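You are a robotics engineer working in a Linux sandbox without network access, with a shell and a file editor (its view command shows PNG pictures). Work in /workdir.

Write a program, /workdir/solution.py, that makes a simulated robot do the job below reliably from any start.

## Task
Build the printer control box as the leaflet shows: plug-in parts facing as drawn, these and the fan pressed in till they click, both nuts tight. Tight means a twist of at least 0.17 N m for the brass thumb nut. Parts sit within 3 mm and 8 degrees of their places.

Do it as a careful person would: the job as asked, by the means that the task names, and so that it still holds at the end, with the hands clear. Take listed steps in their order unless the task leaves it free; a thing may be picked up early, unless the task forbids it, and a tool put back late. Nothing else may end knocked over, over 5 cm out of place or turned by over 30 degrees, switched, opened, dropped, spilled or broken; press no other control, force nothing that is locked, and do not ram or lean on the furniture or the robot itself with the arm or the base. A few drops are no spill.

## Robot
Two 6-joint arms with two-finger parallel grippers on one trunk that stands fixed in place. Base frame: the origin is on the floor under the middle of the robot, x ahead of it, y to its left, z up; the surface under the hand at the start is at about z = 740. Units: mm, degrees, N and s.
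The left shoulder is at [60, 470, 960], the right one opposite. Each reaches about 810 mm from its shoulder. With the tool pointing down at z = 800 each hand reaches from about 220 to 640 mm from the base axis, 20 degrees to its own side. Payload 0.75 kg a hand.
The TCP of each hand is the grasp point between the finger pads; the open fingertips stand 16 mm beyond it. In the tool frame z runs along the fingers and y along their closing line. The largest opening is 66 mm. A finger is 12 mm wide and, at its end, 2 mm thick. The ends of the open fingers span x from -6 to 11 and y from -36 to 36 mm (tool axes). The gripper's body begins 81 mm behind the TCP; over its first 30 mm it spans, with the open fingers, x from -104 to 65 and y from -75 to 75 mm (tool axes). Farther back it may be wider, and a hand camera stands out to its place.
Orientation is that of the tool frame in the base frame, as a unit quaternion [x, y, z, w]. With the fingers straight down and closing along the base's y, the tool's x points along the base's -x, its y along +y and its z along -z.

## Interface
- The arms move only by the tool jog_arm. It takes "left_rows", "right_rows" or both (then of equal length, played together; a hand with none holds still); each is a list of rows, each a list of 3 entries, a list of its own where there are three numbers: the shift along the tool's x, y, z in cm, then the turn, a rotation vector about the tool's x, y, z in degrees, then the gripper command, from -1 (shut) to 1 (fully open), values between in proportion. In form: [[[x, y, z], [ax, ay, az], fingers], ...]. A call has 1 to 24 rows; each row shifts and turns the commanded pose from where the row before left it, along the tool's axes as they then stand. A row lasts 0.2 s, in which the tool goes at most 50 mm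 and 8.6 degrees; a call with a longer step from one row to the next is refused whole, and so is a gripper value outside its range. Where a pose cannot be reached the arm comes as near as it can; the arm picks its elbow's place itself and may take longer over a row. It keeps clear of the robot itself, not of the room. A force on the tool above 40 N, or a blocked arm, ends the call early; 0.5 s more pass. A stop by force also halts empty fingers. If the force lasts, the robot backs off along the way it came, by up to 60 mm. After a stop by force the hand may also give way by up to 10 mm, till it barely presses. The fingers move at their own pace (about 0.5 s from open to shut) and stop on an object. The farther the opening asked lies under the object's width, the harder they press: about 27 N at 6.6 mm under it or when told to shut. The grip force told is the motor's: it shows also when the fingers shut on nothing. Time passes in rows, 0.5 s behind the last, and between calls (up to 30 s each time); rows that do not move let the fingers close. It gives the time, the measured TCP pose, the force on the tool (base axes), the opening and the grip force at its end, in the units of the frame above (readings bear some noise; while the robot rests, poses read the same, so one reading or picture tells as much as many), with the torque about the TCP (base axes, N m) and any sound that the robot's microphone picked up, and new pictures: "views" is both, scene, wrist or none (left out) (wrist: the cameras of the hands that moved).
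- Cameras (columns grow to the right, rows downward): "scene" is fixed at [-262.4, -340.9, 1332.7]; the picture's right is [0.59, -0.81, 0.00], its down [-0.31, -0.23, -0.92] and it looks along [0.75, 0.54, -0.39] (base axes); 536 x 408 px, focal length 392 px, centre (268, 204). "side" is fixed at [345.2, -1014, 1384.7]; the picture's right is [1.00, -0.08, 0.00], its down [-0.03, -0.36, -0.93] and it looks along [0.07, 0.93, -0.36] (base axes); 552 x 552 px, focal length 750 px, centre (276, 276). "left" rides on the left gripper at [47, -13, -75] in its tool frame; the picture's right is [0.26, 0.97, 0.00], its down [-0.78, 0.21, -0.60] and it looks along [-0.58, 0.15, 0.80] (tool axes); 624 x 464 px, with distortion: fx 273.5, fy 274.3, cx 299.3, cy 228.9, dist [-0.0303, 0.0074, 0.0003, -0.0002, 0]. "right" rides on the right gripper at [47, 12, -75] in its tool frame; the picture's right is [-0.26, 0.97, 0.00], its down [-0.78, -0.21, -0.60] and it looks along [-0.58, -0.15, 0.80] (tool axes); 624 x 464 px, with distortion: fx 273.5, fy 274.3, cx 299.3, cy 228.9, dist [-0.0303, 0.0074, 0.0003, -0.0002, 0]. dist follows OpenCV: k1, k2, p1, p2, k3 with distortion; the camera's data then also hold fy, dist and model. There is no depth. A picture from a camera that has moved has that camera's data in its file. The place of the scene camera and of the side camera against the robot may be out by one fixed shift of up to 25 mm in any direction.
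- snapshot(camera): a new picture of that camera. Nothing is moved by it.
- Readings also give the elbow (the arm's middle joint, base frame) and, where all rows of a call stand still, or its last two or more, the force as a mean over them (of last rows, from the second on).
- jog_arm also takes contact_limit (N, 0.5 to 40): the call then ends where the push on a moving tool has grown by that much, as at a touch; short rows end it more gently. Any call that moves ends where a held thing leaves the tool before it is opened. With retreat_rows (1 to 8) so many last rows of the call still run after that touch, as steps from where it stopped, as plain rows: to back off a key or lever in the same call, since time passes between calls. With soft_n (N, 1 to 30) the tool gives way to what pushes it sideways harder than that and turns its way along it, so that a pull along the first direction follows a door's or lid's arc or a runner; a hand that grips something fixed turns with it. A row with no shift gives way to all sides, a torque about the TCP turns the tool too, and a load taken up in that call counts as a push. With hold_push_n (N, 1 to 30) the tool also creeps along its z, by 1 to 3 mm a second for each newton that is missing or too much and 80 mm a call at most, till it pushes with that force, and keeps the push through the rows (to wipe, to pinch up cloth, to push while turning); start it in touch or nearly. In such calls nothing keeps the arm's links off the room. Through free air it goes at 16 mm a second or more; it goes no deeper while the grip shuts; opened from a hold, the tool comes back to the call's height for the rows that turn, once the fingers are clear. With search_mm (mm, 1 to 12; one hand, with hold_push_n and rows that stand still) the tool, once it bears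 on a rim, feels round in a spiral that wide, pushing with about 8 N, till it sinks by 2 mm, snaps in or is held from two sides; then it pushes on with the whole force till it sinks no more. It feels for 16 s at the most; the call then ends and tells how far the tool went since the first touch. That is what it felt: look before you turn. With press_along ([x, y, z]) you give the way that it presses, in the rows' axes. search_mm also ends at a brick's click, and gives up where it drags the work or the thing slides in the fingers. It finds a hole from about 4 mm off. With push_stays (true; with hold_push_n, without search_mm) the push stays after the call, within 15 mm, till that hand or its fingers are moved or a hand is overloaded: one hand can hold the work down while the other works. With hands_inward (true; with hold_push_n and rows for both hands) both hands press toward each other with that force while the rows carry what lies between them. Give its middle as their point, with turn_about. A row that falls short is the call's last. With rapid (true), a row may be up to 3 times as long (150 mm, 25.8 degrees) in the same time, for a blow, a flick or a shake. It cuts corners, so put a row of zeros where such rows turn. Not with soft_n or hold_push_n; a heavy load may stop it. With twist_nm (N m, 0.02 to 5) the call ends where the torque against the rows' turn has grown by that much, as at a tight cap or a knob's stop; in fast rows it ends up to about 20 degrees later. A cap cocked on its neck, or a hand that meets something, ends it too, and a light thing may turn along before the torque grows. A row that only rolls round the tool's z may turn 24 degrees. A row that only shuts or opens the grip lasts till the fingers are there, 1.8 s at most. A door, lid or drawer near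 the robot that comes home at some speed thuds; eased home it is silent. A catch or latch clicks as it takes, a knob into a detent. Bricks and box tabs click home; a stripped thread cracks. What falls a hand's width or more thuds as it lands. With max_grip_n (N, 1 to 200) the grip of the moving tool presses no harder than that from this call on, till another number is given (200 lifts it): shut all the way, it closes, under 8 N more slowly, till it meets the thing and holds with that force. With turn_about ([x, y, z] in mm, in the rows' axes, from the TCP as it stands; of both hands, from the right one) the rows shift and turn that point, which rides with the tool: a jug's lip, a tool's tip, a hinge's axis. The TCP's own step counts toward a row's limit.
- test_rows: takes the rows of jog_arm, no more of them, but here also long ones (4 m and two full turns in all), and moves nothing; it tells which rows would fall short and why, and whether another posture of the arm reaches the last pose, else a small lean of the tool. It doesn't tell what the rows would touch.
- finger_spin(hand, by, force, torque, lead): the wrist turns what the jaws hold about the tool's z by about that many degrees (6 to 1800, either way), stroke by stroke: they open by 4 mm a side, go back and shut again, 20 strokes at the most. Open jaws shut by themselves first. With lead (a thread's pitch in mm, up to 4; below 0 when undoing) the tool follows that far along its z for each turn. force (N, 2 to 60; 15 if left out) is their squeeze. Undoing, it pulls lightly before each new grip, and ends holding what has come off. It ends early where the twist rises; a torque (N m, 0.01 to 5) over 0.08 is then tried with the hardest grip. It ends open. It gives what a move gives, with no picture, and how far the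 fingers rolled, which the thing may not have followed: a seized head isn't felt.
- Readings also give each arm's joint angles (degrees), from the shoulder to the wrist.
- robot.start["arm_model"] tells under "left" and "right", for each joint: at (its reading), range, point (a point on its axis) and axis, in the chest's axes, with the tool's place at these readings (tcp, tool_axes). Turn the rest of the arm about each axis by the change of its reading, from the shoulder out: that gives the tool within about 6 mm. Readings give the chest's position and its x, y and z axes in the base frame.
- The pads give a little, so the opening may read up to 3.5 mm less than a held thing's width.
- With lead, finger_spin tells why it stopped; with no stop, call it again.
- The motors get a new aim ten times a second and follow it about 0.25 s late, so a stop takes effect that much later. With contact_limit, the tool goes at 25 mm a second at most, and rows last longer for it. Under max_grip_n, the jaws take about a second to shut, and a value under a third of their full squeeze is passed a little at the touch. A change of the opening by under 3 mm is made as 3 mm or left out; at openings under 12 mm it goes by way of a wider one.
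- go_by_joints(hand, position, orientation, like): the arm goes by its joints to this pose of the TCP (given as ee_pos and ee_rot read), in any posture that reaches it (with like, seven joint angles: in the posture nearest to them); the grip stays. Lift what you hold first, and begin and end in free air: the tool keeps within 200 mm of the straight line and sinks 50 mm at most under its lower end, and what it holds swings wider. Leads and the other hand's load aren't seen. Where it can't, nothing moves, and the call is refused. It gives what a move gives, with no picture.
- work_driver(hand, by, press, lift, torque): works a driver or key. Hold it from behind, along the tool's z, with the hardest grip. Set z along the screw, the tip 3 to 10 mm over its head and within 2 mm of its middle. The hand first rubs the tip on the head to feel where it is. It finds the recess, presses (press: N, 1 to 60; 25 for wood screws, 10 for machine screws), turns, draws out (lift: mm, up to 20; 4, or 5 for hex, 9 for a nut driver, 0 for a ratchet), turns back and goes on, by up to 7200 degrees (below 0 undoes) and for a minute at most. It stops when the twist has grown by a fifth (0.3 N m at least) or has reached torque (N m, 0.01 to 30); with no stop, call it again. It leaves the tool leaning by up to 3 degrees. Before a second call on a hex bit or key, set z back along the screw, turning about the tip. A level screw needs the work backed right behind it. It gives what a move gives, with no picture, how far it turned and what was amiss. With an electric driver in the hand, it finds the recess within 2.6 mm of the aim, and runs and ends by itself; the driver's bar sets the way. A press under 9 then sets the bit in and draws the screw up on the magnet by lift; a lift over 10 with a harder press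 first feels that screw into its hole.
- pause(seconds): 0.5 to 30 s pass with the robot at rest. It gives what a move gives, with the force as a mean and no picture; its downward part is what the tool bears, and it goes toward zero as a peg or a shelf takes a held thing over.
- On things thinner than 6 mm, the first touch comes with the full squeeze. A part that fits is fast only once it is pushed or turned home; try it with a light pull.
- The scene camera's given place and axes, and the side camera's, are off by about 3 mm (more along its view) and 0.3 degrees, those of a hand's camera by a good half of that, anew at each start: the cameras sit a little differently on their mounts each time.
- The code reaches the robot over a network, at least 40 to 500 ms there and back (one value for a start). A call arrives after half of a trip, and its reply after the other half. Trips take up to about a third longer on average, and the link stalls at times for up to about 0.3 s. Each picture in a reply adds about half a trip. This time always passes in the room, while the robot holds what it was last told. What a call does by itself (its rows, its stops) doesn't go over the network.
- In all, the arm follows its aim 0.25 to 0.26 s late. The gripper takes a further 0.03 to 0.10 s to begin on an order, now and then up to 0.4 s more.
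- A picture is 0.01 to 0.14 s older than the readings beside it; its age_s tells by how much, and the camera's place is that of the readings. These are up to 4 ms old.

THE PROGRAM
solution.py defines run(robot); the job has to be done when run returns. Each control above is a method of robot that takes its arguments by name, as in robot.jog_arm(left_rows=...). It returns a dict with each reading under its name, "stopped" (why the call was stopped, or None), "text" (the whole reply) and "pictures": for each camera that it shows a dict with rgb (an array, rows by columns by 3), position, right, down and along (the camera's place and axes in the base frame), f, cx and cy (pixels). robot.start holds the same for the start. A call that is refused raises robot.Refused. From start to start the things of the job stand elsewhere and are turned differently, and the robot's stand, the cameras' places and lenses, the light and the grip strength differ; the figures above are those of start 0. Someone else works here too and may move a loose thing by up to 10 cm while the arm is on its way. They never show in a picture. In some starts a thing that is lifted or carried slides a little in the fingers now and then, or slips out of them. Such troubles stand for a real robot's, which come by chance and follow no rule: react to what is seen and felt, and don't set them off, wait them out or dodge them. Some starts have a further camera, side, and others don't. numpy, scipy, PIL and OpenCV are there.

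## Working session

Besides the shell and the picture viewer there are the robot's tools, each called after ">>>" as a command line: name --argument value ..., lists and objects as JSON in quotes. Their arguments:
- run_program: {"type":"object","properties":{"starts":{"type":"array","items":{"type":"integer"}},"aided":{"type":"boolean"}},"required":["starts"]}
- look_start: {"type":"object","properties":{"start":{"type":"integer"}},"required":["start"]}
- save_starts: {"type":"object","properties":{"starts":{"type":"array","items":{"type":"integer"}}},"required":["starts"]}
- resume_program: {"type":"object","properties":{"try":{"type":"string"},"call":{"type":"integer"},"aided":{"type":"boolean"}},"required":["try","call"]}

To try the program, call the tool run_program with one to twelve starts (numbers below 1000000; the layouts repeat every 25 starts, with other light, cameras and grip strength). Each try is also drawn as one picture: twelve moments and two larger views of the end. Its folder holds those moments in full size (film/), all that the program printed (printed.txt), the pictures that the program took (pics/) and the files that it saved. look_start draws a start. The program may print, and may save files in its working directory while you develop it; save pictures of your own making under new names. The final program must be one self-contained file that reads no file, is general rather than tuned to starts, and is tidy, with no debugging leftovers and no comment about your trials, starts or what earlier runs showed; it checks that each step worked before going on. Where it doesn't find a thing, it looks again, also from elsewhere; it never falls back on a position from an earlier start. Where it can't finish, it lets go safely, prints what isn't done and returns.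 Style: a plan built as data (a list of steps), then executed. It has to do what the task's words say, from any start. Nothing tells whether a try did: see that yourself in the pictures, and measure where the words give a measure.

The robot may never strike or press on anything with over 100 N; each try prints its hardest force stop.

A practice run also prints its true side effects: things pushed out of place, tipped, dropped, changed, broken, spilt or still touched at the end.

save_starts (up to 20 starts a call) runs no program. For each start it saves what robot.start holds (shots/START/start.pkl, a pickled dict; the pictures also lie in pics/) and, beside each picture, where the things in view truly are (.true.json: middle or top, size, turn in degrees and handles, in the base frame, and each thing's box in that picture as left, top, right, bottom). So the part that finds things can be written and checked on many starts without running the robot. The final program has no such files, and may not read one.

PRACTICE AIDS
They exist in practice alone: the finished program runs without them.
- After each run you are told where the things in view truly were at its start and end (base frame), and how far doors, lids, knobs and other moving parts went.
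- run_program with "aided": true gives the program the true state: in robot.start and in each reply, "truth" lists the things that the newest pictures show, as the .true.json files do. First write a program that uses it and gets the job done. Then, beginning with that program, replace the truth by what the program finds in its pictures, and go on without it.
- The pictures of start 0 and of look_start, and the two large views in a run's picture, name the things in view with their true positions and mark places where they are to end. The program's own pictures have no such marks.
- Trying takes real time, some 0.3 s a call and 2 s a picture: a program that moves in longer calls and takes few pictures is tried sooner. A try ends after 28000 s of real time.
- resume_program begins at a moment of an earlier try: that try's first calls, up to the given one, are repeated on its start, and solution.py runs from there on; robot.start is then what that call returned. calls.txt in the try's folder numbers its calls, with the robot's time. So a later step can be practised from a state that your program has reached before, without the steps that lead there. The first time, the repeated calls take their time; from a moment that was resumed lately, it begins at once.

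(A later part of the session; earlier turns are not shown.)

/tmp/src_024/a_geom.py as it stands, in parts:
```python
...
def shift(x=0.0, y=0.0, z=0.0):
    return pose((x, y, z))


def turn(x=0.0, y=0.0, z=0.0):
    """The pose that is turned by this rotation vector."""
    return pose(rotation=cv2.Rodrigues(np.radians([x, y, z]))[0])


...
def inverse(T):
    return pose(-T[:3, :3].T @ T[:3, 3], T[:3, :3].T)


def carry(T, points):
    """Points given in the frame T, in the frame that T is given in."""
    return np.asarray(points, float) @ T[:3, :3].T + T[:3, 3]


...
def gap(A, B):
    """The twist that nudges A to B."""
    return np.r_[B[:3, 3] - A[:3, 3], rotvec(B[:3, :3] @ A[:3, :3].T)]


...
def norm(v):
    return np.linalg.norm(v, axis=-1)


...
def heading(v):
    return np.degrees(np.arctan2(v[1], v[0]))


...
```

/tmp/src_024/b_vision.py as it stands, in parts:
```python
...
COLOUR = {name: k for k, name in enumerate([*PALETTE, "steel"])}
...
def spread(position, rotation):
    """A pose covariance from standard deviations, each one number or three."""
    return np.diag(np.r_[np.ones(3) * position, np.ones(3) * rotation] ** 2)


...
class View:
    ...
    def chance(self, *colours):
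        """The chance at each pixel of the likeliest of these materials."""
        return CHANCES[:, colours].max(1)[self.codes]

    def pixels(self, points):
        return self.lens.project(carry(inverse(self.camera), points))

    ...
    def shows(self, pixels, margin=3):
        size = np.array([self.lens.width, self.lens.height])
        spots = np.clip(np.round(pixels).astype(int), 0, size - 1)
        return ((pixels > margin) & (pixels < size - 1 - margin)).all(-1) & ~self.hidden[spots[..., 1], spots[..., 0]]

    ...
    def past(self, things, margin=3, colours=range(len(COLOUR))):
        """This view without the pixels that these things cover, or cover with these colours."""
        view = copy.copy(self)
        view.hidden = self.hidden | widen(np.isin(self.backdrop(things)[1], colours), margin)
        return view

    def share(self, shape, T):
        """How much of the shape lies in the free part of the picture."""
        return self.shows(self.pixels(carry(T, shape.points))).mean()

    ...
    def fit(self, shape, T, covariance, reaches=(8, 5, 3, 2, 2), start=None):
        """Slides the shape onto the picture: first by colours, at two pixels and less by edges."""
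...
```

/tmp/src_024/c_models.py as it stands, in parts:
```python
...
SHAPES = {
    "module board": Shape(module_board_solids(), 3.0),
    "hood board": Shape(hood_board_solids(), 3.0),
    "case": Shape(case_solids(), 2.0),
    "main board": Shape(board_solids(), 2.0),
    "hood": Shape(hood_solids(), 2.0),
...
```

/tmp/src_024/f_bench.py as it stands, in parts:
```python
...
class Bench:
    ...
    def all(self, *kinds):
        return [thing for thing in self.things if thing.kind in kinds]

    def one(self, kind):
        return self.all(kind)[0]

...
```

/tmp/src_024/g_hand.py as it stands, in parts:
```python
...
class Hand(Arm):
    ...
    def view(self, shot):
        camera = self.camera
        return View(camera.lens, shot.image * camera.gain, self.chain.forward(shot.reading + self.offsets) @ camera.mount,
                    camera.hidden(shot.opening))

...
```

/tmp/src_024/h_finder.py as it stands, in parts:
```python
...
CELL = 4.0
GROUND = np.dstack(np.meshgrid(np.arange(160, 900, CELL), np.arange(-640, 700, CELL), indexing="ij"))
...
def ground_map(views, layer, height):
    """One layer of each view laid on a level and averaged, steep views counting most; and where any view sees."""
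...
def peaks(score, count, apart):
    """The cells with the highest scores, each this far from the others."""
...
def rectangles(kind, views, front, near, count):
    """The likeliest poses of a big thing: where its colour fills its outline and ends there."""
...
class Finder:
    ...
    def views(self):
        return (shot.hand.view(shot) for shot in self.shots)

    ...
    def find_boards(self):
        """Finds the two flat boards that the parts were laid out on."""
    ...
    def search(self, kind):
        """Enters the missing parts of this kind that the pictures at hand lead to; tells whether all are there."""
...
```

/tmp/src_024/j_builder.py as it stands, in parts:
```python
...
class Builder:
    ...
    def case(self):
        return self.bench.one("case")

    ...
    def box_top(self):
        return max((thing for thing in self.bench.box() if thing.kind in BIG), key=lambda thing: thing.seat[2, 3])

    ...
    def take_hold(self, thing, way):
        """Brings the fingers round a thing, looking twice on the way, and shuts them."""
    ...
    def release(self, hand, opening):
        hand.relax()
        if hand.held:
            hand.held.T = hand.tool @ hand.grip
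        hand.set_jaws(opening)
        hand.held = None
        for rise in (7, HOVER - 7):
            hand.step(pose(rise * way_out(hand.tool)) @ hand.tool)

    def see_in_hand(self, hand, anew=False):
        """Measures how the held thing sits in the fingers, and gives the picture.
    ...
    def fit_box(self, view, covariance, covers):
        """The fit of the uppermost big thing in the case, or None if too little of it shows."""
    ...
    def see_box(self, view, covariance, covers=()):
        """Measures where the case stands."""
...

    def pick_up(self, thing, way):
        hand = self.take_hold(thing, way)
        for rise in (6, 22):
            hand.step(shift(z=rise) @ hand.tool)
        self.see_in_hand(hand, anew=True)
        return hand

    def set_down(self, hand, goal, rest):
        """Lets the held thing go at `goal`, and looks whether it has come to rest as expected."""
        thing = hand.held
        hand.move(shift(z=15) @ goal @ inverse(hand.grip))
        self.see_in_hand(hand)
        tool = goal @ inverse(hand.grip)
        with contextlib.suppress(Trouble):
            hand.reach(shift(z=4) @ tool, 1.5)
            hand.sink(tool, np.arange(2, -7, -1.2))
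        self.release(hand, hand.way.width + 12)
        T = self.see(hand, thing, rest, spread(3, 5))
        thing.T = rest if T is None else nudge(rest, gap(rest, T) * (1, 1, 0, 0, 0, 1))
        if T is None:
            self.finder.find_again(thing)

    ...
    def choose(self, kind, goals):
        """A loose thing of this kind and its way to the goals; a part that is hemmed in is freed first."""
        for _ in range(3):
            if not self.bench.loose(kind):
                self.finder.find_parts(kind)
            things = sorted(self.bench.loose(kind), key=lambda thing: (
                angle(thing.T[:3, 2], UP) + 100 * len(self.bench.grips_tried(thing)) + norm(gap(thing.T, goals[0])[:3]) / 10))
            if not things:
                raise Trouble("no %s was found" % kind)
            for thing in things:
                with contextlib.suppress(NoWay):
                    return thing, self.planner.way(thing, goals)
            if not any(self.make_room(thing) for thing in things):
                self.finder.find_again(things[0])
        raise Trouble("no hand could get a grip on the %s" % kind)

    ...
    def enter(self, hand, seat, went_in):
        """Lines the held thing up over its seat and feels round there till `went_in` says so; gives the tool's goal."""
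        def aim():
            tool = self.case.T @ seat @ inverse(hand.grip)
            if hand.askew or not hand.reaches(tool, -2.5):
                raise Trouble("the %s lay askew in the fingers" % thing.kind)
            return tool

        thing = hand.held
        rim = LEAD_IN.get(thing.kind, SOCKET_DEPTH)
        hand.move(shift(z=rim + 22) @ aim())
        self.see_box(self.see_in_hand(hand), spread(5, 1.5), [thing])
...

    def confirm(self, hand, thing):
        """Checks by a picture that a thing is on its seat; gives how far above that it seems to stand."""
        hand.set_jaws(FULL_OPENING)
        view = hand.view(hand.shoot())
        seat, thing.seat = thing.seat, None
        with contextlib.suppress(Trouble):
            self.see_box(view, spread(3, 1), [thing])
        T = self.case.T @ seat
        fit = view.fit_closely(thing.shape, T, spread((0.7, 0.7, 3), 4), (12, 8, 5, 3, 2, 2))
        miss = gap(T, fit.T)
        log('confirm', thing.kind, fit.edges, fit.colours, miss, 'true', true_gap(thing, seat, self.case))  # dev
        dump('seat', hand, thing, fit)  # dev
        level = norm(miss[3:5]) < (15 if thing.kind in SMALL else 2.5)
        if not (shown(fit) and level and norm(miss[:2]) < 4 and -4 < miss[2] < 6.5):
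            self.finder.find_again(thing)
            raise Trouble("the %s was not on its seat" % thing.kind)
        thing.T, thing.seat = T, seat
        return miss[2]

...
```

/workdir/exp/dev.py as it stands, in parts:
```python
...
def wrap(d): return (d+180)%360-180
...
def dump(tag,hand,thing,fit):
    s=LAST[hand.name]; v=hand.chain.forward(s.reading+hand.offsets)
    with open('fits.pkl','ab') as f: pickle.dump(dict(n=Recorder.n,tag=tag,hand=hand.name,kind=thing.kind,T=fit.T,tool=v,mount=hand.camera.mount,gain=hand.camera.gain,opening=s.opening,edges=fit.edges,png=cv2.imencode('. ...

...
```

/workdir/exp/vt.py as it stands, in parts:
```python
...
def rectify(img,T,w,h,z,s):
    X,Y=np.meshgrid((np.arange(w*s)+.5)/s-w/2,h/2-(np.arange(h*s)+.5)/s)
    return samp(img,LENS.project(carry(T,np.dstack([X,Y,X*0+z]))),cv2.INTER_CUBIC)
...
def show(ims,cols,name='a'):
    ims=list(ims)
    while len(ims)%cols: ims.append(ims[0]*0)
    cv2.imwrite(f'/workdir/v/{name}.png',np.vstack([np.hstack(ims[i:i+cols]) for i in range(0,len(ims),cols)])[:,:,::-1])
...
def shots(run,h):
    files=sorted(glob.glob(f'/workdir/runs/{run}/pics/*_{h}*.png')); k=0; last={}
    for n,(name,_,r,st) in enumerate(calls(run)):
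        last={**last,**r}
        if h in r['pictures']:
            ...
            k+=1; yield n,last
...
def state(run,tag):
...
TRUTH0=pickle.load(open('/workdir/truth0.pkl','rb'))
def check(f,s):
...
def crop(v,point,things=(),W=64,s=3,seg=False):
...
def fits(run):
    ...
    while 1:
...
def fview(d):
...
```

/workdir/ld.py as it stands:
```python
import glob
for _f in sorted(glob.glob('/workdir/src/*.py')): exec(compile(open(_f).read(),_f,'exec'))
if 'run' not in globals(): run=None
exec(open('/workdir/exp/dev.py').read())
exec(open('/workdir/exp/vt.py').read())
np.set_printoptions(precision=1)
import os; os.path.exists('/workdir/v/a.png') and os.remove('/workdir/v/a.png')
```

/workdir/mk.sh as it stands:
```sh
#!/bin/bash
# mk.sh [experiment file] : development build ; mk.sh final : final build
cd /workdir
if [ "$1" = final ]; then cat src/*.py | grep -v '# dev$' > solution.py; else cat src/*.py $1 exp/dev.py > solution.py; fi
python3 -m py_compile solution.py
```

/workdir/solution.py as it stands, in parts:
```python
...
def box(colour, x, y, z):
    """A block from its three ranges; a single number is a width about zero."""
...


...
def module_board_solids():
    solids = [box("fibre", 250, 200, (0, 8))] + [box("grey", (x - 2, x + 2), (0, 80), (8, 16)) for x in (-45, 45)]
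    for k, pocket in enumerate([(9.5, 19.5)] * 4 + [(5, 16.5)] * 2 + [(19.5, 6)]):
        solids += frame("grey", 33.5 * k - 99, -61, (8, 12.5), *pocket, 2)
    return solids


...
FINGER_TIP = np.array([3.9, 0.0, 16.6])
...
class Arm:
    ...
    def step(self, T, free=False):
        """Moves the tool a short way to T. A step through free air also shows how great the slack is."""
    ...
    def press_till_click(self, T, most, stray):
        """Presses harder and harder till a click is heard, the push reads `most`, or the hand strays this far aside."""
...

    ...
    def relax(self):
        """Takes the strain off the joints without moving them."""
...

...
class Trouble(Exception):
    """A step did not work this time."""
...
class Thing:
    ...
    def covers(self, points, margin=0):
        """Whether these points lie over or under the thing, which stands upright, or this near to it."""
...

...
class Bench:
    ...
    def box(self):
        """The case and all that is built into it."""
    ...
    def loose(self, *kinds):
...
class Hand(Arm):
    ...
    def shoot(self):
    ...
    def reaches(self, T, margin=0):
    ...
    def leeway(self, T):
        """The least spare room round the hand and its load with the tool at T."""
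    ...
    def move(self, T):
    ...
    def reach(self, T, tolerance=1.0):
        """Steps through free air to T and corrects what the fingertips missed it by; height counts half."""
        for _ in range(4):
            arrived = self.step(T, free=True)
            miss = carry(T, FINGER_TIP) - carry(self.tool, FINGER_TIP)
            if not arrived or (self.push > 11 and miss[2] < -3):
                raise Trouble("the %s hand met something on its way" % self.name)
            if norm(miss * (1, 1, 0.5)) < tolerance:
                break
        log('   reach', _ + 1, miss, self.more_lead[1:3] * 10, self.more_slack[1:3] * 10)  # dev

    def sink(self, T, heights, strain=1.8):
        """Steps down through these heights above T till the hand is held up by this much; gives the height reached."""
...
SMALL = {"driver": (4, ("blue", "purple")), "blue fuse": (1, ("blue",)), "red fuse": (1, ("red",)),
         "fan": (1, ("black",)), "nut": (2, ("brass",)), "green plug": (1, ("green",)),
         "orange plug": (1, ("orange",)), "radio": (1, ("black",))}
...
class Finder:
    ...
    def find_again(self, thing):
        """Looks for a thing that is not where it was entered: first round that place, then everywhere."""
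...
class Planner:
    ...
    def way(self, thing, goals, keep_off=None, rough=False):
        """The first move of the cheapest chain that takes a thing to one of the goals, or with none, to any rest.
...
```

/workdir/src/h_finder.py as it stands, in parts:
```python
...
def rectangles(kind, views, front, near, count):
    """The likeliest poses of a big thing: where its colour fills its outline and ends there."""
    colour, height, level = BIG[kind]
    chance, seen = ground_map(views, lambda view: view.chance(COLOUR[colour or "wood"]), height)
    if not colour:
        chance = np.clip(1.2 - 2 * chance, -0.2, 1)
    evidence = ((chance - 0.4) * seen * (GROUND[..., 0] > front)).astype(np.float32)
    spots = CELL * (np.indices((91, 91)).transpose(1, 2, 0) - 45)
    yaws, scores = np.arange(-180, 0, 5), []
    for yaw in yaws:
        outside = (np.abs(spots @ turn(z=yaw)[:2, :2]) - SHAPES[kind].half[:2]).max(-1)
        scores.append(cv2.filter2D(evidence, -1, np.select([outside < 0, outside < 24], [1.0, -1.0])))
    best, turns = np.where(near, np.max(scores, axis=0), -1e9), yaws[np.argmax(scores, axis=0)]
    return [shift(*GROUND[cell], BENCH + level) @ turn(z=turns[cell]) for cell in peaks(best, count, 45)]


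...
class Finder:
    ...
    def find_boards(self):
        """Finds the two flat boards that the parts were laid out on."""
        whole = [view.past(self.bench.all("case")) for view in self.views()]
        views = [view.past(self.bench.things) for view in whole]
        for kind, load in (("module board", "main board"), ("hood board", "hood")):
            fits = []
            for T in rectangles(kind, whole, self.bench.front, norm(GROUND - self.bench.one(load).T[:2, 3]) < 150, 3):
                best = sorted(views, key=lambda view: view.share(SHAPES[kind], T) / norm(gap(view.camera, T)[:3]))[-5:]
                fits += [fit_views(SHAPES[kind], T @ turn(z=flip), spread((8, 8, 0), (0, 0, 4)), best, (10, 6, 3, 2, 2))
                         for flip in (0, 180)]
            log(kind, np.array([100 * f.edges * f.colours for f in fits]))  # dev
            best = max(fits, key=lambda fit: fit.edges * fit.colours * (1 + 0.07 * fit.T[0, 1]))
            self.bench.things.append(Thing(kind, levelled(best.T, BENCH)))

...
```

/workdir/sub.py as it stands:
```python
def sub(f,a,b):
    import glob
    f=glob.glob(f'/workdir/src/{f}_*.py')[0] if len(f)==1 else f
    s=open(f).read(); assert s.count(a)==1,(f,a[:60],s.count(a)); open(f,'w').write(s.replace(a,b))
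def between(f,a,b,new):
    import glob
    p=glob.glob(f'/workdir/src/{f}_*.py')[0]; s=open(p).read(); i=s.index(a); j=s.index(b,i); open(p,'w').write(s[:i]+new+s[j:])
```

```bash
cd /workdir && export OMP_NUM_THREADS=1 && cat > exp/m41.py <<'EOF'
exec(open('/workdir/ld.py').read())
ims=[]
for run in sys.argv[1:]:
    f=state(run,1); f.shots=f.shots[:32]; V=list(f.views()); s=2.5
    im=np.dstack([ground_map(V,lambda v:v.image[...,c],8)[0] for c in range(3)]).clip(0,255).astype(np.uint8)
    w,seen=ground_map(V,lambda v:v.chance(COLOUR['wood']),8); fb=ground_map(V,lambda v:v.chance(COLOUR['fibre']),8)[0]
    for x in (im,(np.dstack([w,fb,seen*.3])*255).astype(np.uint8)):
        x=cv2.resize(x,None,fx=s,fy=s)
        for t in f.bench.all('module board','hood board'):
            c=carry(t.T,[(-125,-100,0),(125,-100,0),(125,100,0),(-125,100,0)])
            cv2.polylines(x,[(((c[:,:2]-GROUND[0,0])/CELL+.5)*s)[:,::-1].astype(np.int32)],True,(0,255,255),1)
        ims.append(np.ascontiguousarray(x[:int(150*s)][::-1,::-1]))
    check(f,int(run.split('start')[1]))
show(ims,1)
EOF
python3 exp/m41.py 024_start61
```

```text
61 front 330.0 main b -1,6,0 y1 t0 | hood 3,4,0 y-180 t-0 | driver -3,5,1 y1 t1 | driver -1,5,0 y0 t-0 | driver -1,5,0 y-3 t1 | driver 0,5,1 y-3 t1 | red fu -1,5,0 y121 t-1 | blue f -3,6,0 y-140 t-2 | green  4,4,0 y2 t2 | orange 1,4,0 y0 t-2 | radio 1,4,0 y0 t1 | fan 3,4,0 y90 t0 | nut 3,5,0 y121 t0 | nut 2,5,-1 y-179 t0 | module -1,7,0 y1 t0 | hood b 37,-52,0 y20 t0 | case 1,5,0 y1 t0
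```

View /workdir/v/a.png

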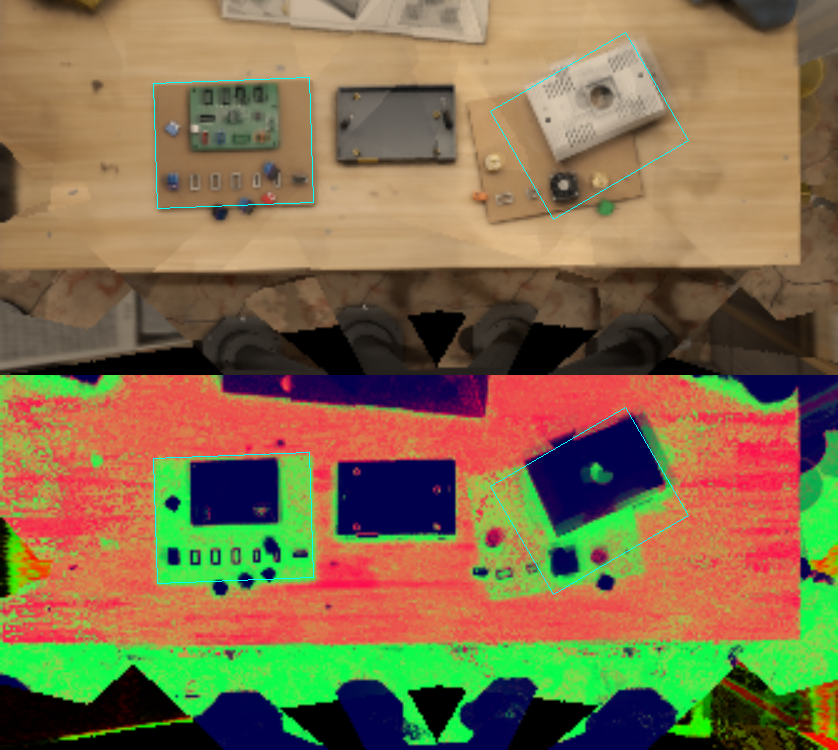

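```bash
cd /workdir && export OMP_NUM_THREADS=1; ls runs/*/state_1.pkl | awk -F/ '{printf $2" "}'; cat > exp/m42.py <<'EOF'
exec(open('/workdir/ld.py').read())
import os
for p in sorted(glob.glob('/workdir/runs/0[12]*/state_1.pkl')):
    run=p.split('/')[-2]
    if int(run[:3])<19: continue
    try: f=state(run,1)
    except Exception as e: continue
    if len(f.shots)<32: continue
    f.shots=f.shots[:32]; s=int(run.split('start')[1])
    big=f.bench.all('case','main board','hood')
    whole=[v.past(f.bench.all('case')) for v in f.views()]; views=[v.past(big) for v in whole]
    D=dict(front=f.bench.front,loads={t.kind:t.T for t in big},truth={t['name']:t for t in TRUTH0[s%25] if t['name'] in('module board','hood board')})
    D['whole']=ground_map(whole,lambda v:v.chance(COLOUR['wood']),8); D['past']=ground_map(views,lambda v:v.chance(COLOUR['wood']),8)
    D['fibre']=ground_map(views,lambda v:v.chance(COLOUR['fibre']),8)
    pickle.dump(D,open(f'/tmp/gm_{run}.pkl','wb'))
EOF
time python3 exp/m42.py; ls /tmp/gm_* | wc -l; grep -n "def past" -A14 src/b_vision.py
```

```text
020_start0 020_start1 020_start3 020_start6 021_start0 021_start1 021_start11 021_start2 021_start4 021_start9 022_start10 022_start25 022_start27 022_start29 022_start3 022_start36 022_start5 022_start6 022_start7 022_start8 024_start28 024_start30 024_start33 024_start34 024_start35 024_start50 024_start56 024_start61 26
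224:    def past(self, things, margin=3, colours=range(len(COLOUR))):
225-        """This view without the pixels that these things cover, or cover with these colours."""
226-        view = copy.copy(self)
227-        view.hidden = self.hidden | widen(np.isin(self.backdrop(things)[1], colours), margin)
228-        return view
229-
230-    def share(self, shape, T):
231-        """How much of the shape lies in the free part of the picture."""
232-        return self.shows(self.pixels(carry(T, shape.points))).mean()
233-
234-    def lowest_shown(self, shape, local):
235-        """The height in a thing's own frame below which it may be hidden by what it stands in."""
236-        return shape.sunk if (self.camera @ local)[2, 2] > 0.85 and not self.aloft else -np.inf
237-
238-    def outline(self, shape, local):
real	1m23.241s
user	1m19.703s
sys	0m1.503s
```

```bash
cd /workdir && export OMP_NUM_THREADS=1 && cat > exp/m43.py <<'EOF'
exec(open('/workdir/ld.py').read())
spots = CELL * (np.indices((91, 91)).transpose(1, 2, 0) - 45)
yaws=np.arange(-180,0,5)
def best(scores,near):
    b,t=np.where(near,np.max(scores,0),-1e9),yaws[np.argmax(scores,0)]
    return [(GROUND[c],t[c],b[c]) for c in peaks(b,3,45)]
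def old(ev,near,fill=True,w=24):
    S=[]
    for y in yaws:
        o=(np.abs(spots@turn(z=y)[:2,:2])-(125,100)).max(-1)
        S.append(cv2.filter2D(ev.astype(np.float32),-1,np.select([o<(-1e3 if fill else -w),o<0,o<w],[0,1.0,-1.0])))
    return best(S,near)
for p in sorted(glob.glob('/tmp/gm_*.pkl'),key=lambda p:int(p[:-4].split('start')[1])%25):
    D=pickle.load(open(p,'rb')); out=p[8:-4].ljust(12)
    for kind,load in (("module board", "main board"), ("hood board", "hood")):
        near=norm(GROUND-D['loads'][load][:2,3])<150; t=D['truth'][kind]; fr=GROUND[...,0]>D['front']
        def err(c): 
            e=[max(norm(g-t['centre'][:2]),2.5*abs((y-t['yaw']+90)%180-90)) for g,y,_ in c]; k=int(np.argmin(e)); return f'{e[k]:3.0f}/{k}'
        w,seen=D['whole']; A=old((np.clip(1.2-2*w,-.2,1)-.4)*seen*fr,near)
        w,seen=D['past']; B=old((np.clip(1.2-2*w,-.2,1)-.4)*seen*fr,near)
        m=seen&fr&(norm(GROUND-D['loads'][load][:2,3])<220); mid_=np.percentile(w[m],[15,75]).mean()
        C=old(np.clip(mid_-w,-.15,.15)*seen*fr,near)
        E=old(np.clip(mid_-w,-.15,.15)*seen*fr,near,False)
        out+=f' | d{norm(D["loads"][load][:2,3]-t["centre"][:2]):3.0f} m{mid_:.2f} '+' '.join(map(err,(A,B,C,E)))
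    print(out)
EOF
python3 exp/m43.py
```

```text
024_start50  | d 36 m0.52   4/0   4/0   4/0   4/0 | d 89 m0.52   1/0   4/0   6/0   6/0
021_start0   | d 36 m0.53   7/0   4/0   7/0   4/0 | d 90 m0.55   4/1   4/0   6/0   6/0
022_start25  | d 36 m0.47   7/0   7/0   7/0   4/0 | d 90 m0.45   1/0   4/0   6/0   4/0
020_start0   | d 36 m0.52   7/0   7/0   7/0   7/0 | d 89 m0.56   1/1   6/0   6/0   6/0
021_start1   | d 98 m0.49   7/0   7/0   7/0   7/0 | d 48 m0.50  10/0   4/0   4/0   4/0
020_start1   | d 97 m0.47   7/0   7/0   7/0   7/0 | d 48 m0.50  10/0   4/0   4/0   4/0
021_start2   | d 97 m0.57   8/0   8/0   5/0   5/0 | d 47 m0.59  15/0   7/0   7/0   7/0
022_start27  | d 97 m0.51   5/0   5/0   5/0   5/0 | d 46 m0.50  11/0   7/0   7/0   7/0
020_start3   | d 58 m0.63   8/0   8/0  12/0   8/0 | d 31 m0.61   3/0  12/0  12/0  12/0
022_start3   | d 58 m0.63   8/0   8/0  12/0   8/0 | d 31 m0.61  12/0  12/0  12/0  12/0
024_start28  | d 59 m0.59   8/0   8/0   8/0   8/0 | d 31 m0.58  12/0   9/0  12/0   9/0
022_start29  | d 39 m0.52   4/0   4/0   4/0   4/0 | d 33 m0.53   5/0   7/0   7/0   5/0
021_start4   | d 39 m0.53   4/0   4/0   4/0   4/0 | d 33 m0.60   5/0   5/0   5/0   5/0
024_start30  | d 75 m0.61  25/0   3/0   3/0   3/0 | d 39 m0.60   9/0   6/0   6/0   6/0
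022_start5   | d 74 m0.56   5/0   3/0   3/0   3/0 | d 38 m0.51   9/0   6/0   6/0   6/0
022_start6   | d 55 m0.48   5/0   5/0   5/0   5/0 | d 34 m0.54   1/0   4/0   8/0   4/0
024_start56  | d 55 m0.48   5/0   5/0   5/0   5/0 | d 33 m0.51   4/0   8/0   8/0   8/0
020_start6   | d 55 m0.50   7/0   5/0   5/0   5/0 | d 34 m0.52   1/0   4/0   8/0   4/0
022_start7   | d 36 m0.48   8/0   8/0   8/0   8/0 | d 30 m0.50   8/0   8/0   7/0   5/0
024_start33  | d 36 m0.52   9/0   9/0   9/0   9/0 | d 37 m0.57   9/0   6/0   7/0   6/0
022_start8   | d 35 m0.48   9/0   9/0   9/0   9/0 | d 36 m0.51   6/0   7/0   7/0   6/0
021_start9   | d 96 m0.54   4/0   2/0   2/0   2/0 | d 37 m0.52   2/0   2/0   6/0   2/0
024_start34  | d 95 m0.48   2/0   2/0   2/0   2/0 | d 37 m0.49   2/0   2/0   2/0   2/0
024_start35  | d 36 m0.52   6/0   6/0   6/0   2/0 | d 31 m0.45   6/0   6/0   6/0   6/0
022_start10  | d 36 m0.63   6/0   6/0   6/0   6/0 | d 33 m0.49   4/0   4/0   4/0   4/0
021_start11  | d 39 m0.47   8/0   6/0   6/0   6/0 | d 95 m0.55   5/1   5/0   6/0   5/0
```

```bash
cd /workdir && export OMP_NUM_THREADS=1 && rm /tmp/gm_* && sed -i "s/if len(f.shots)<32: continue/if int(run.split('start')[1])%25!=11: continue/" exp/m42.py && python3 exp/m42.py && python3 exp/m43.py
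```

```text
022_start36  | d 39 m0.56   8/0   8/0  12/0   8/0 | d 94 m0.64  81/0  12/2  12/0   6/0
024_start61  | d 39 m0.54   8/0  12/0  12/0   8/0 | d 95 m0.69  81/0  75/2   6/0   6/0
021_start11  | d 39 m0.47   8/0   6/0   6/0   6/0 | d 95 m0.55   5/1   5/0   6/0   5/0
```

```bash
cd /workdir && export OMP_NUM_THREADS=1 && cp -r src /tmp/src_v7 && python3 - <<'EOF'
exec(open('/workdir/sub.py').read())
sub('h','''    if not colour:
        chance = np.clip(1.2 - 2 * chance, -0.2, 1)
    evidence = ((chance - 0.4) * seen * (GROUND[..., 0] > front)).astype(np.float32)
''','''    seen &= GROUND[..., 0] > front
    excess = chance - 0.4 if colour else np.clip(np.percentile(chance[seen & near], (15, 75)).mean() - chance, -0.15, 0.15)
    evidence = (excess * seen).astype(np.float32)
''')
sub('h','''        whole = [view.past(self.bench.all("case")) for view in self.views()]
        views = [view.past(self.bench.things) for view in whole]
''','''        views = [view.past(self.bench.things) for view in self.views()]
''')
sub('h','rectangles(kind, whole, self.bench.front, norm(GROUND - self.bench.one(load).T[:2, 3]) < 150, 3)','rectangles(kind, views, self.bench.front, norm(GROUND - self.bench.one(load).T[:2, 3]) < 220, 3)')
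EOF
cat > exp/m44.py <<'EOF'
exec(open('/workdir/ld.py').read())
L=[]
def log(*a): L.append(a[1])
for p in sorted(glob.glob('/workdir/runs/02*/state_1.pkl'),key=lambda p:int(p.split('/')[-2].split('start')[1])%25):
    run=p.split('/')[-2]; f=state(run,1); s=int(run.split('start')[1])
    f.shots=f.shots[:32]; f.bench.things=f.bench.all('case','main board','hood'); L.clear(); f.find_boards(); out=run
    for t,sc in zip(f.bench.things[3:],L):
        u=[u for u in TRUTH0[s%25] if u['name']==t.kind][0]
        out+=f" | {np.r_[t.T[:2,3]-u['centre'][:2],wrap(heading(t.T[:3,0])-u['yaw'])].round().astype(int)} {sc.max():.0f}/{sc.argmax()}"
    print(out)
EOF
time python3 exp/m44.py
```

```text
024_start50 | [-3  3  0] 62/0 | [-1  2 -1] 61/0
022_start25 | [-3  2  0] 61/0 | [-2  2 -1] 57/0
020_start0 | [-3  3  0] 59/0 | [-1  2 -1] 59/0
021_start0 | [-4  3  0] 58/0 | [-2  2 -1] 57/0
020_start1 | [ 2 -6  0] 63/0 | [-3 -6 -1] 50/0
021_start1 | [ 3 -6  0] 64/0 | [-3 -6 -1] 51/0
022_start27 | [ 9  2 -1] 59/0 | [11  1  0] 51/0
021_start2 | [10  4 -1] 58/0 | [11  1  0] 53/1
022_start3 | [-6  0  0] 55/0 | [-6 -1  0] 52/0
020_start3 | [-5  1  0] 55/0 | [-6  0  0] 51/0
024_start28 | [-5  2  0] 60/0 | [-5  0  0] 61/0
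022_start29 | [ 0 -1  0] 57/0 | [-3 -2  0] 62/0
021_start4 | [-4  0  0] 60/0 | [-3 -1  0] 55/0
022_start5 | [ 4 -2  0] 62/0 | [ 2 -3  0] 53/0
024_start30 | [ 4 -1  0] 59/0 | [ 3 -3  0] 32/0
024_start56 | [-3  0  0] 62/0 | [-3  1  0] 63/0
022_start6 | [-3  1  0] 61/0 | [-3  1  0] 59/0
020_start6 | [-2  2  0] 61/0 | [-2  0  0] 63/0
022_start7 | [-4 -1  0] 63/0 | [-5 -1  0] 63/0
022_start8 | [-4  6  1] 63/0 | [0 5 1] 60/0
024_start33 | [-3  5  1] 62/0 | [1 4 1] 65/0
021_start9 | [ 0  1 -1] 56/0 | [0 0 0] 60/0
024_start34 | [1 1 0] 59/0 | [1 0 0] 62/0
024_start35 | [-3 -1  0] 61/0 | [-4 -4  0] 65/0
022_start10 | [-3 -2  0] 54/0 | [-3 -3  0] 57/0
022_start36 | [-1  5  0] 48/0 | [-2  1 -3] 19/0
024_start61 | [-3  5  0] 56/0 | [4 3 0] 47/0
021_start11 | [0 6 0] 58/0 | [2 2 0] 61/0
real	2m12.853s
user	2m8.022s
sys	0m2.349s
```

```bash
cd /workdir && export OMP_NUM_THREADS=1 && cat > exp/m45.py <<'EOF'
exec(open('/workdir/ld.py').read())
f=state('024_start56',8); B=f.bench.one('module board'); F=fits('024_start56'); ims=[]
print(carry(inverse(B.T),[(520,308,748),(536,316,755)]))
for n in (890,903,936,941):
    d=[d for d in F if d['n']==n][0]
    ims.append(crop(fview(d),carry(d['T'],SHAPES[d['kind']].middle),[(B.shape,B.T),(SHAPES[d['kind']],d['T'])],150,2.2))
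show(ims,4)
EOF
python3 exp/m45.py
```

```text
[[ 66.6 -17.3   8. ]
 [ 59.4  -0.9  15. ]]
```

View /workdir/v/a.png

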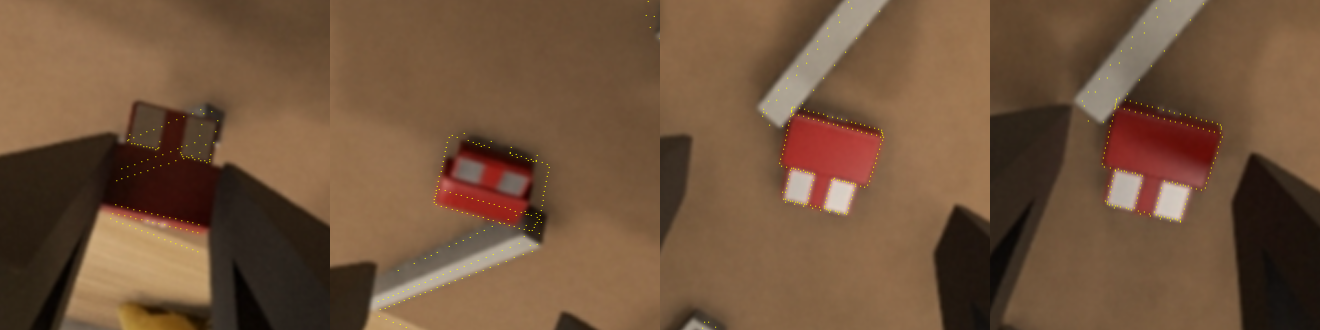

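```bash
cd /workdir && export OMP_NUM_THREADS=1 && cat > exp/m45.py <<'EOF'
exec(open('/workdir/ld.py').read())
ims=[]
for run in ('024_start56','024_start34','024_start28'):
    f=state(run,8); B=f.bench.one('module board'); F=[d for d in fits(run) if d['n']>400 and d['tag']=='see' and d['kind'] in('driver','red fuse','blue fuse')]
    R=[]
    for d in F[::2]:
        v=fview(d); ends=carry(B.T,[(x,y,16) for x in(-45,45) for y in(-4,84)])
        sc=v.shows(v.pixels(ends)).sum()+2*v.share(B.shape,B.T)
        R.append((sc,d['n'],d))
    for sc,n,d in sorted(R,key=lambda r:-r[0])[:1]:
        v=fview(d); fit=v.fit(B.shape,B.T,spread(4,1),(10,6,4,3,2,2)); print(run,n,sc,fit.edges,gap(B.T,fit.T))
        im=rectify(np.clip(v.image,0,255).astype(np.uint8),inverse(v.camera)@fit.T@shift(y=40),120,110,16,3)
        for x in(-45,45): cv2.rectangle(im,((x-2+60)*3,15*3),((x+2+60)*3,95*3),(255,0,0),1)
        ims.append(im)
show(ims,3)
EOF
python3 exp/m45.py
```

```text
024_start56 914 4.2063492063492065 0.5763474702835083 [ 0.4  0.7  0.1 -0.6  0.9 -0.1]
024_start34 754 4.298185941043084 0.6781225800514221 [-1.4  5.7  0.9 -0.   0.6 -0.2]
024_start28 577 4.192743764172335 0.5918298959732056 [-0.8 -0.1 -0.7 -0.2  0.6 -0.1]
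```

View /workdir/v/a.png

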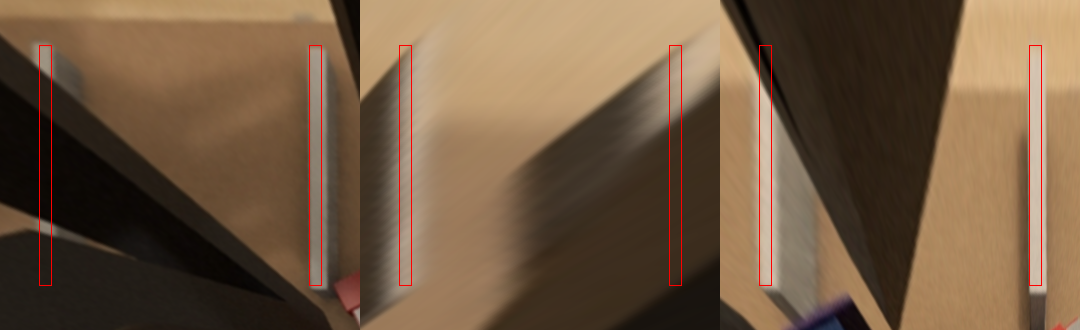

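```bash
cd /workdir && python3 - <<'EOF'
import glob,re
for p in sorted(glob.glob('runs/02[24]_*/log.txt')):
    L=open(p).read().split('\n')
    for i,l in enumerate(L):
        m=re.search(r'reach 4 \[(\S+) (\S+) (\S+?) ?\]',l)
        if m and float(m[3])<-2: print(p[5:-8],l[:40],'|',L[i+1][:50])
EOF
```

```text
022_start25 #1004 reach 4 [-0.7 1.5 -2.1] [-1. 0.1]  | #1005 grip 12 10.90
022_start25 #1055 reach 4 [-0.1 1.3 -2.1] [0.7 -1.3] | #1056 grip 12 10.90
022_start27 #1798 reach 4 [-1.5 -1.3 -3.1] [-0.8 0.1 | #1799 !! ['head pan, tilt: [-3.9, 59.9]']
022_start29 #1558 reach 4 [-1.3 2.6 -2.2] [0.2 -1.4] | #1559 !! ['head pan, tilt: [0.4, 45.7]']
022_start29 #1567 reach 4 [-1.2 1.8 -2.9] [0.2 0.5]  | #1568 !! ['head pan, tilt: [0.4, 45.7]']
022_start6 #803 reach 4 [-2.5 1.1 -2.1] [-1.4 -0.5] | #804 grip 19 18.00
022_start6 #924 reach 4 [-0.4 1.2 -3.4] [-0.6 -0.4] | #926 see green plug 0.82 0.82 [0.1 0.2 -0.5 -0.1 -
022_start6 #1151 reach 4 [-0.2 -1.2 -3.8] [-1.9 -1. | #1151 feeler [0. 0.]
022_start6 #1629 reach 4 [-0.5 0.8 -3.4] [-0. -2.2] | #1631 see nut 0.99 0.77 [0. 0.1 0.1 0. -0. -0.4] -
022_start6 #1678 reach 4 [-0.6 0.6 -2.3] [-0.4 0.4] | #1680 see nut 0.93 0.77 [-0. -0.1 0.1 0. 0.1 -0.2]
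022_start6 #1723 reach 4 [-0.4 0.7 -2.1] [-0.6 -0.2 | #1725 see nut 0.90 0.76 [-0.3 0.4 -0.4 -0.1 0. 1. 
022_start7 #1050 reach 4 [-1.7 -2. -2.3] [-0.1 -1.6 | #1050 feeler [0. 0.]
022_start8 #602 reach 4 [-0.9 1.2 -3.5] [-0.4 -0.8] | #602 feeler [0. 0.]
022_start8 #1233 reach 4 [-1. -1.6 -2.5] [-1.1 -1.5 | #1233 feeler [0. 0.]
024_start28 #429 reach 4 [0.1 1.2 -2.3] [-1.5 0. ] [ | #430 !! ['head pan, tilt: [13.0, 41.4]']
024_start28 #1762 reach 4 [-1.9 -3.2 -3.7] [1.2 -1.  | #1763 !! ['head pan, tilt: [13.0, 41.4]']
024_start28 #1841 reach 4 [-0.6 -0.6 -2.1] [-0.4 -0. | #1842 !! ['head pan, tilt: [13.0, 41.4]']
024_start30 #674 reach 4 [-1.6 0.3 -2.2] [-0. 0.4] [ | #676 see driver 0.59 0.94 [1.6 -0.5 1.1 0.2 0.6 4.
024_start30 #684 reach 4 [-3.4 2.4 -9.8] [2. 1.1] [1 | #685 grip 21.00 20.50
024_start30 #742 reach 4 [-1.7 1.3 -3.2] [1.8 -0.6]  | #743 sink 2.00 [1.6 -1.2 7.2] 9.90
024_start30 #779 reach 4 [-1.3 1. -4. ] [-0.7 0.8] [ | #780 grip 13.50 12.40
024_start30 #2372 reach 4 [-1.6 -1.8 -3.5] [0.3 -0.5 | #2373 grip 21 19.80
024_start34 #1269 reach 4 [-1.2 -0.7 -2.6] [-0.5 -1. | #1269 feeler [0. 0.]
024_start50 #2725 reach 4 [1.2 -0.1 -2.7] [-0.2 -2.2 | #2725 feeler [0. 0.]
024_start56 #949 reach 4 [-3.1 0.8 -5.9] [-0.7 -0.3] | #950 !! ['head pan, tilt: [3.3, 50.0]']
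024_start56 #984 reach 4 [-0.5 0.6 -2.3] [0.3 -0.8]  | #985 !! ['head pan, tilt: [3.3, 50.0]']
024_start56 #1235 reach 4 [-2.1 0.7 -2.5] [-1.2 -0.4 | #1236 !! ['head pan, tilt: [3.3, 50.0]']
024_start61 #2222 reach 4 [-1.5 -1.4 -3.5] [2.3 -0.6 | #2223 sink 2.00 [1.7 1.5 7.3] 12.30
```

```bash
cd /workdir && python3 - <<'EOF'
exec(open('/workdir/sub.py').read())
sub('c','box("grey", (x - 2, x + 2), (0, 80), (8, 16))','box("grey", (x - 3, x + 3), (-2, 80), (8, 16))')
sub('e','''        for _ in range(4):
            arrived = self.step(T, free=True)
            miss = carry(T, FINGER_TIP) - carry(self.tool, FINGER_TIP)
            if not arrived or (self.push > 11 and miss[2] < -3):
''','''        for last in (False, False, False, True):
            arrived = self.step(T, free=True)
            miss = carry(T, FINGER_TIP) - carry(self.tool, FINGER_TIP)
            if not arrived or (self.push > 11 and miss[2] < -3) or (last and miss[2] < -5):
''')
sub('e',"log('   reach', _ + 1, miss,","log('   reach', 4 if last else 1, miss,")
sub('j','''    def pick_up(self, thing, way):
        hand = self.take_hold(thing, way)
        for rise in (6, 22):
''','''    def box_comes_along(self, hand):
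        """Lifts the held thing a little, and tells whether what lies under it in the case rises with it."""
        hand.relax()
        for lift in (4.5, 3):
            hand.step(shift(z=lift) @ hand.tool)
            fit = self.fit_box(hand.view(hand.shoot()), spread((1.5, 1.5, 3), (3, 3, 1)), [hand.held])
            rise = carry(fit.T @ inverse(self.box_top.T), hand.held.T[:3, 3])[2] - hand.held.T[2, 3] if fit else 0
            log('rose', rise, fit and fit.edges)  # dev
            if rise > 1.5:
                return True
        return False

    def pick_up(self, thing, way):
        hand = self.take_hold(thing, way)
        if thing.kind in SMALL and self.case.covers(thing.middle):
            tool = hand.tool
            self.see_box(hand.view(hand.shoot()), spread(5, 1.5), [thing])
            if self.box_comes_along(hand):
                hand.sink(tool, (3, 1, -1))
                self.release(hand, way.opening)
                self.finder.find_again(thing)
                raise Trouble("the %s was caught in the box" % thing.kind)
        for rise in (6, 22):
''')
between('j','''        hand.relax()
        for lift in (4.5, 3):
            hand.step(shift(z=lift) @ hand.tool)
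            fit = self.fit_box(hand.view(hand.shoot()), spread((1.5, 1.5, 3), (3, 3, 1)), [hand.held])
            rise = carry(fit.T @ inverse(self.box_top.T), hand.held.T[:3, 3])[2] - hand.held.T[2, 3] if fit else 0
            log('rose', rise, fit and fit.edges)  # dev
            if rise > 1.5:
                hand.sink''','''    def confirm(''','''        if not self.box_comes_along(hand):
            return False
        hand.sink(tool, np.arange(rim, rim - 6.5, -1.5), 3.5)
        hand.press_till_click(tool, 28, 1.8)
        return True

''')
sub('j','''        thing = hand.held
        hand.move(shift(z=15) @ goal @ inverse(hand.grip))
        self.see_in_hand(hand)
        tool = goal @ inverse(hand.grip)
''','''        def aim():
            tool = goal @ inverse(hand.grip)
            return tool if hand.reaches(tool, -2.5) and hand.leeway(shift(z=6) @ tool) > -3 else goal @ hand.way.grasp

        thing = hand.held
        hand.move(shift(z=15) @ aim())
        self.see_in_hand(hand)
        tool = aim()
''')
sub('j','''        """A loose thing of this kind and its way to the goals; a part that is hemmed in is freed first."""
''','''        """A loose thing of this kind and its way to the goals. One in the case comes first; one hemmed in is freed."""
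''')
sub('j','''            things = sorted(self.bench.loose(kind), key=lambda thing: (
''','''            strays = [thing for thing in self.bench.loose(kind) if self.case.covers(thing.middle)]
            things = sorted(strays or self.bench.loose(kind), key=lambda thing: (
''')
EOF
grep -n "def catches" -A18 src/j_builder.py; ./mk.sh final; python3 exp/unused.py; python3 -c "import ast;ast.parse(open('solution.py').read())"; wc solution.py
```

```text
257:    def catches(self, hand, tool, rim):
258-        """Lowers and presses a push fit. In doubt it is lifted a little: a socket that has caught it comes along."""
259-        hand.clicked = False
260-        depth = rim - hand.sink(tool, np.arange(rim, rim - 6.5, -1.5), 3.5)
261-        hand.shoot(); log('entered', hand.held.kind, depth, 'true', true_gap(hand.held, inverse(self.case.T) @ tool @ hand.grip, self.case))  # dev
262-        hand.press_till_click(tool, 28 if depth > 0.4 else 14, 1.8)
263-        if hand.clicked or depth > 1.2:
264-            return True
265-        hand.relax()
266-        for lift in (4.5, 3):
267-            hand.step(shift(z=lift) @ hand.tool)
268-            fit = self.fit_box(hand.view(hand.shoot()), spread((1.5, 1.5, 3), (3, 3, 1)), [hand.held])
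269-            rise = carry(fit.T @ inverse(self.box_top.T), hand.held.T[:3, 3])[2] - hand.held.T[2, 3] if fit else 0
270-            log('rose', rise, fit and fit.edges)  # dev
271-            if rise > 1.5:
272-                hand.sink(tool, np.arange(rim, rim - 6.5, -1.5), 3.5)
273-                hand.press_till_click(tool, 28, 1.8)
274-                return True
275-        return False
unused ['_', 'run']
undefined {'error'}
long [] 2157
  2156  13427 110444 solution.pyTraceback (most recent call last):
  File "<stdin>", line 3, in <module>
  File "<string>", line 4, in sub
AssertionError: ('/workdir/src/e_arm.py', '        for _ in range(4):\n            arrived = self.step(T', 0)
```

```bash
cd /workdir && python3 - <<'EOF'
exec(open('/workdir/sub.py').read())
sub('g','''        for _ in range(4):
            arrived = self.step(T, free=True)
            miss = carry(T, FINGER_TIP) - carry(self.tool, FINGER_TIP)
            if not arrived or (self.push > 11 and miss[2] < -3):
''','''        for last in (False, False, False, True):
            arrived = self.step(T, free=True)
            miss = carry(T, FINGER_TIP) - carry(self.tool, FINGER_TIP)
            if not arrived or (self.push > 11 and miss[2] < -3) or (last and miss[2] < -5):
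''')
sub('g',"log('   reach', _ + 1, miss,","log('   reach', 4 if last else 1, miss,")
between('j','''        hand.relax()
        for lift in (4.5, 3):''','''    def confirm(''','''        if not self.box_comes_along(hand):
            return False
        hand.sink(tool, np.arange(rim, rim - 6.5, -1.5), 3.5)
        hand.press_till_click(tool, 28, 1.8)
        return True

''')
sub('j','''    def pick_up(self, thing, way):
        hand = self.take_hold(thing, way)
        for rise in (6, 22):
''','''    def box_comes_along(self, hand):
        """Lifts the held thing a little, and tells whether what lies under it in the case rises with it."""
        hand.relax()
        for lift in (4.5, 3):
            hand.step(shift(z=lift) @ hand.tool)
            fit = self.fit_box(hand.view(hand.shoot()), spread((1.5, 1.5, 3), (3, 3, 1)), [hand.held])
            rise = carry(fit.T @ inverse(self.box_top.T), hand.held.T[:3, 3])[2] - hand.held.T[2, 3] if fit else 0
            log('rose', rise, fit and fit.edges)  # dev
            if rise > 1.5:
                return True
        return False

    def pick_up(self, thing, way):
        hand = self.take_hold(thing, way)
        if thing.kind in SMALL and self.case.covers(thing.middle):
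            tool = hand.tool
            self.see_box(hand.view(hand.shoot()), spread(5, 1.5), [thing])
            if self.box_comes_along(hand):
                hand.sink(tool, (3, 1, -1))
                self.release(hand, way.opening)
                self.finder.find_again(thing)
                raise Trouble("the %s was caught in the box" % thing.kind)
        for rise in (6, 22):
''')
sub('j','''        thing = hand.held
        hand.move(shift(z=15) @ goal @ inverse(hand.grip))
        self.see_in_hand(hand)
        tool = goal @ inverse(hand.grip)
''','''        def aim():
            tool = goal @ inverse(hand.grip)
            return tool if hand.reaches(tool, -2.5) and hand.leeway(shift(z=6) @ tool) > -3 else goal @ hand.way.grasp

        thing = hand.held
        hand.move(shift(z=15) @ aim())
        self.see_in_hand(hand)
        tool = aim()
''')
sub('j','''        """A loose thing of this kind and its way to the goals; a part that is hemmed in is freed first."""
''','''        """A loose thing of this kind and its way to the goals. One in the case comes first; one hemmed in is freed."""
''')
sub('j','''            things = sorted(self.bench.loose(kind), key=lambda thing: (
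''','''            strays = [thing for thing in self.bench.loose(kind) if self.case.covers(thing.middle)]
            things = sorted(strays or self.bench.loose(kind), key=lambda thing: (
''')
EOF
diff -r /tmp/src_v7 src | grep -c '^[<>]'; grep -n "def catches" -A16 src/j_builder.py | cut -c1-120; ./mk.sh final; python3 exp/unused.py; wc solution.py
```

```text
68
282:    def catches(self, hand, tool, rim):
283-        """Lowers and presses a push fit. In doubt it is lifted a little: a socket that has caught it comes along.""
284-        hand.clicked = False
285-        depth = rim - hand.sink(tool, np.arange(rim, rim - 6.5, -1.5), 3.5)
286-        hand.shoot(); log('entered', hand.held.kind, depth, 'true', true_gap(hand.held, inverse(self.case.T) @ tool 
287-        hand.press_till_click(tool, 28 if depth > 0.4 else 14, 1.8)
288-        if hand.clicked or depth > 1.2:
289-            return True
290-        if not self.box_comes_along(hand):
291-            return False
292-        hand.sink(tool, np.arange(rim, rim - 6.5, -1.5), 3.5)
293-        hand.press_till_click(tool, 28, 1.8)
294-        return True
295-
296-    def confirm(self, hand, thing):
297-        """Checks by a picture that a thing is on its seat; gives how far above that it seems to stand."""
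298-        hand.set_jaws(FULL_OPENING)
unused ['run', '_']
undefined {'error'}
long [] 2176
  2175  13528 111404 solution.py
```

```bash
cd /workdir && python3 - <<'EOF'
exec(open('/workdir/sub.py').read())
sub('j','if thing.kind in SMALL and self.case.covers(thing.middle):','if thing.kind in SMALL and self.box_top.kind == "main board" and self.case.covers(thing.middle):')
EOF
./mk.sh && cat cfg.txt && rm -rf /tmp/src_025 && cp -r src /tmp/src_025; df -h /workdir /tmp | tail -2; du -sh runs
```

```text
{'cap':3200}
/dev/vda        252G  9.3G   72G  12% /
/dev/vda        252G  9.3G   72G  12% /
7.8G	runs
```

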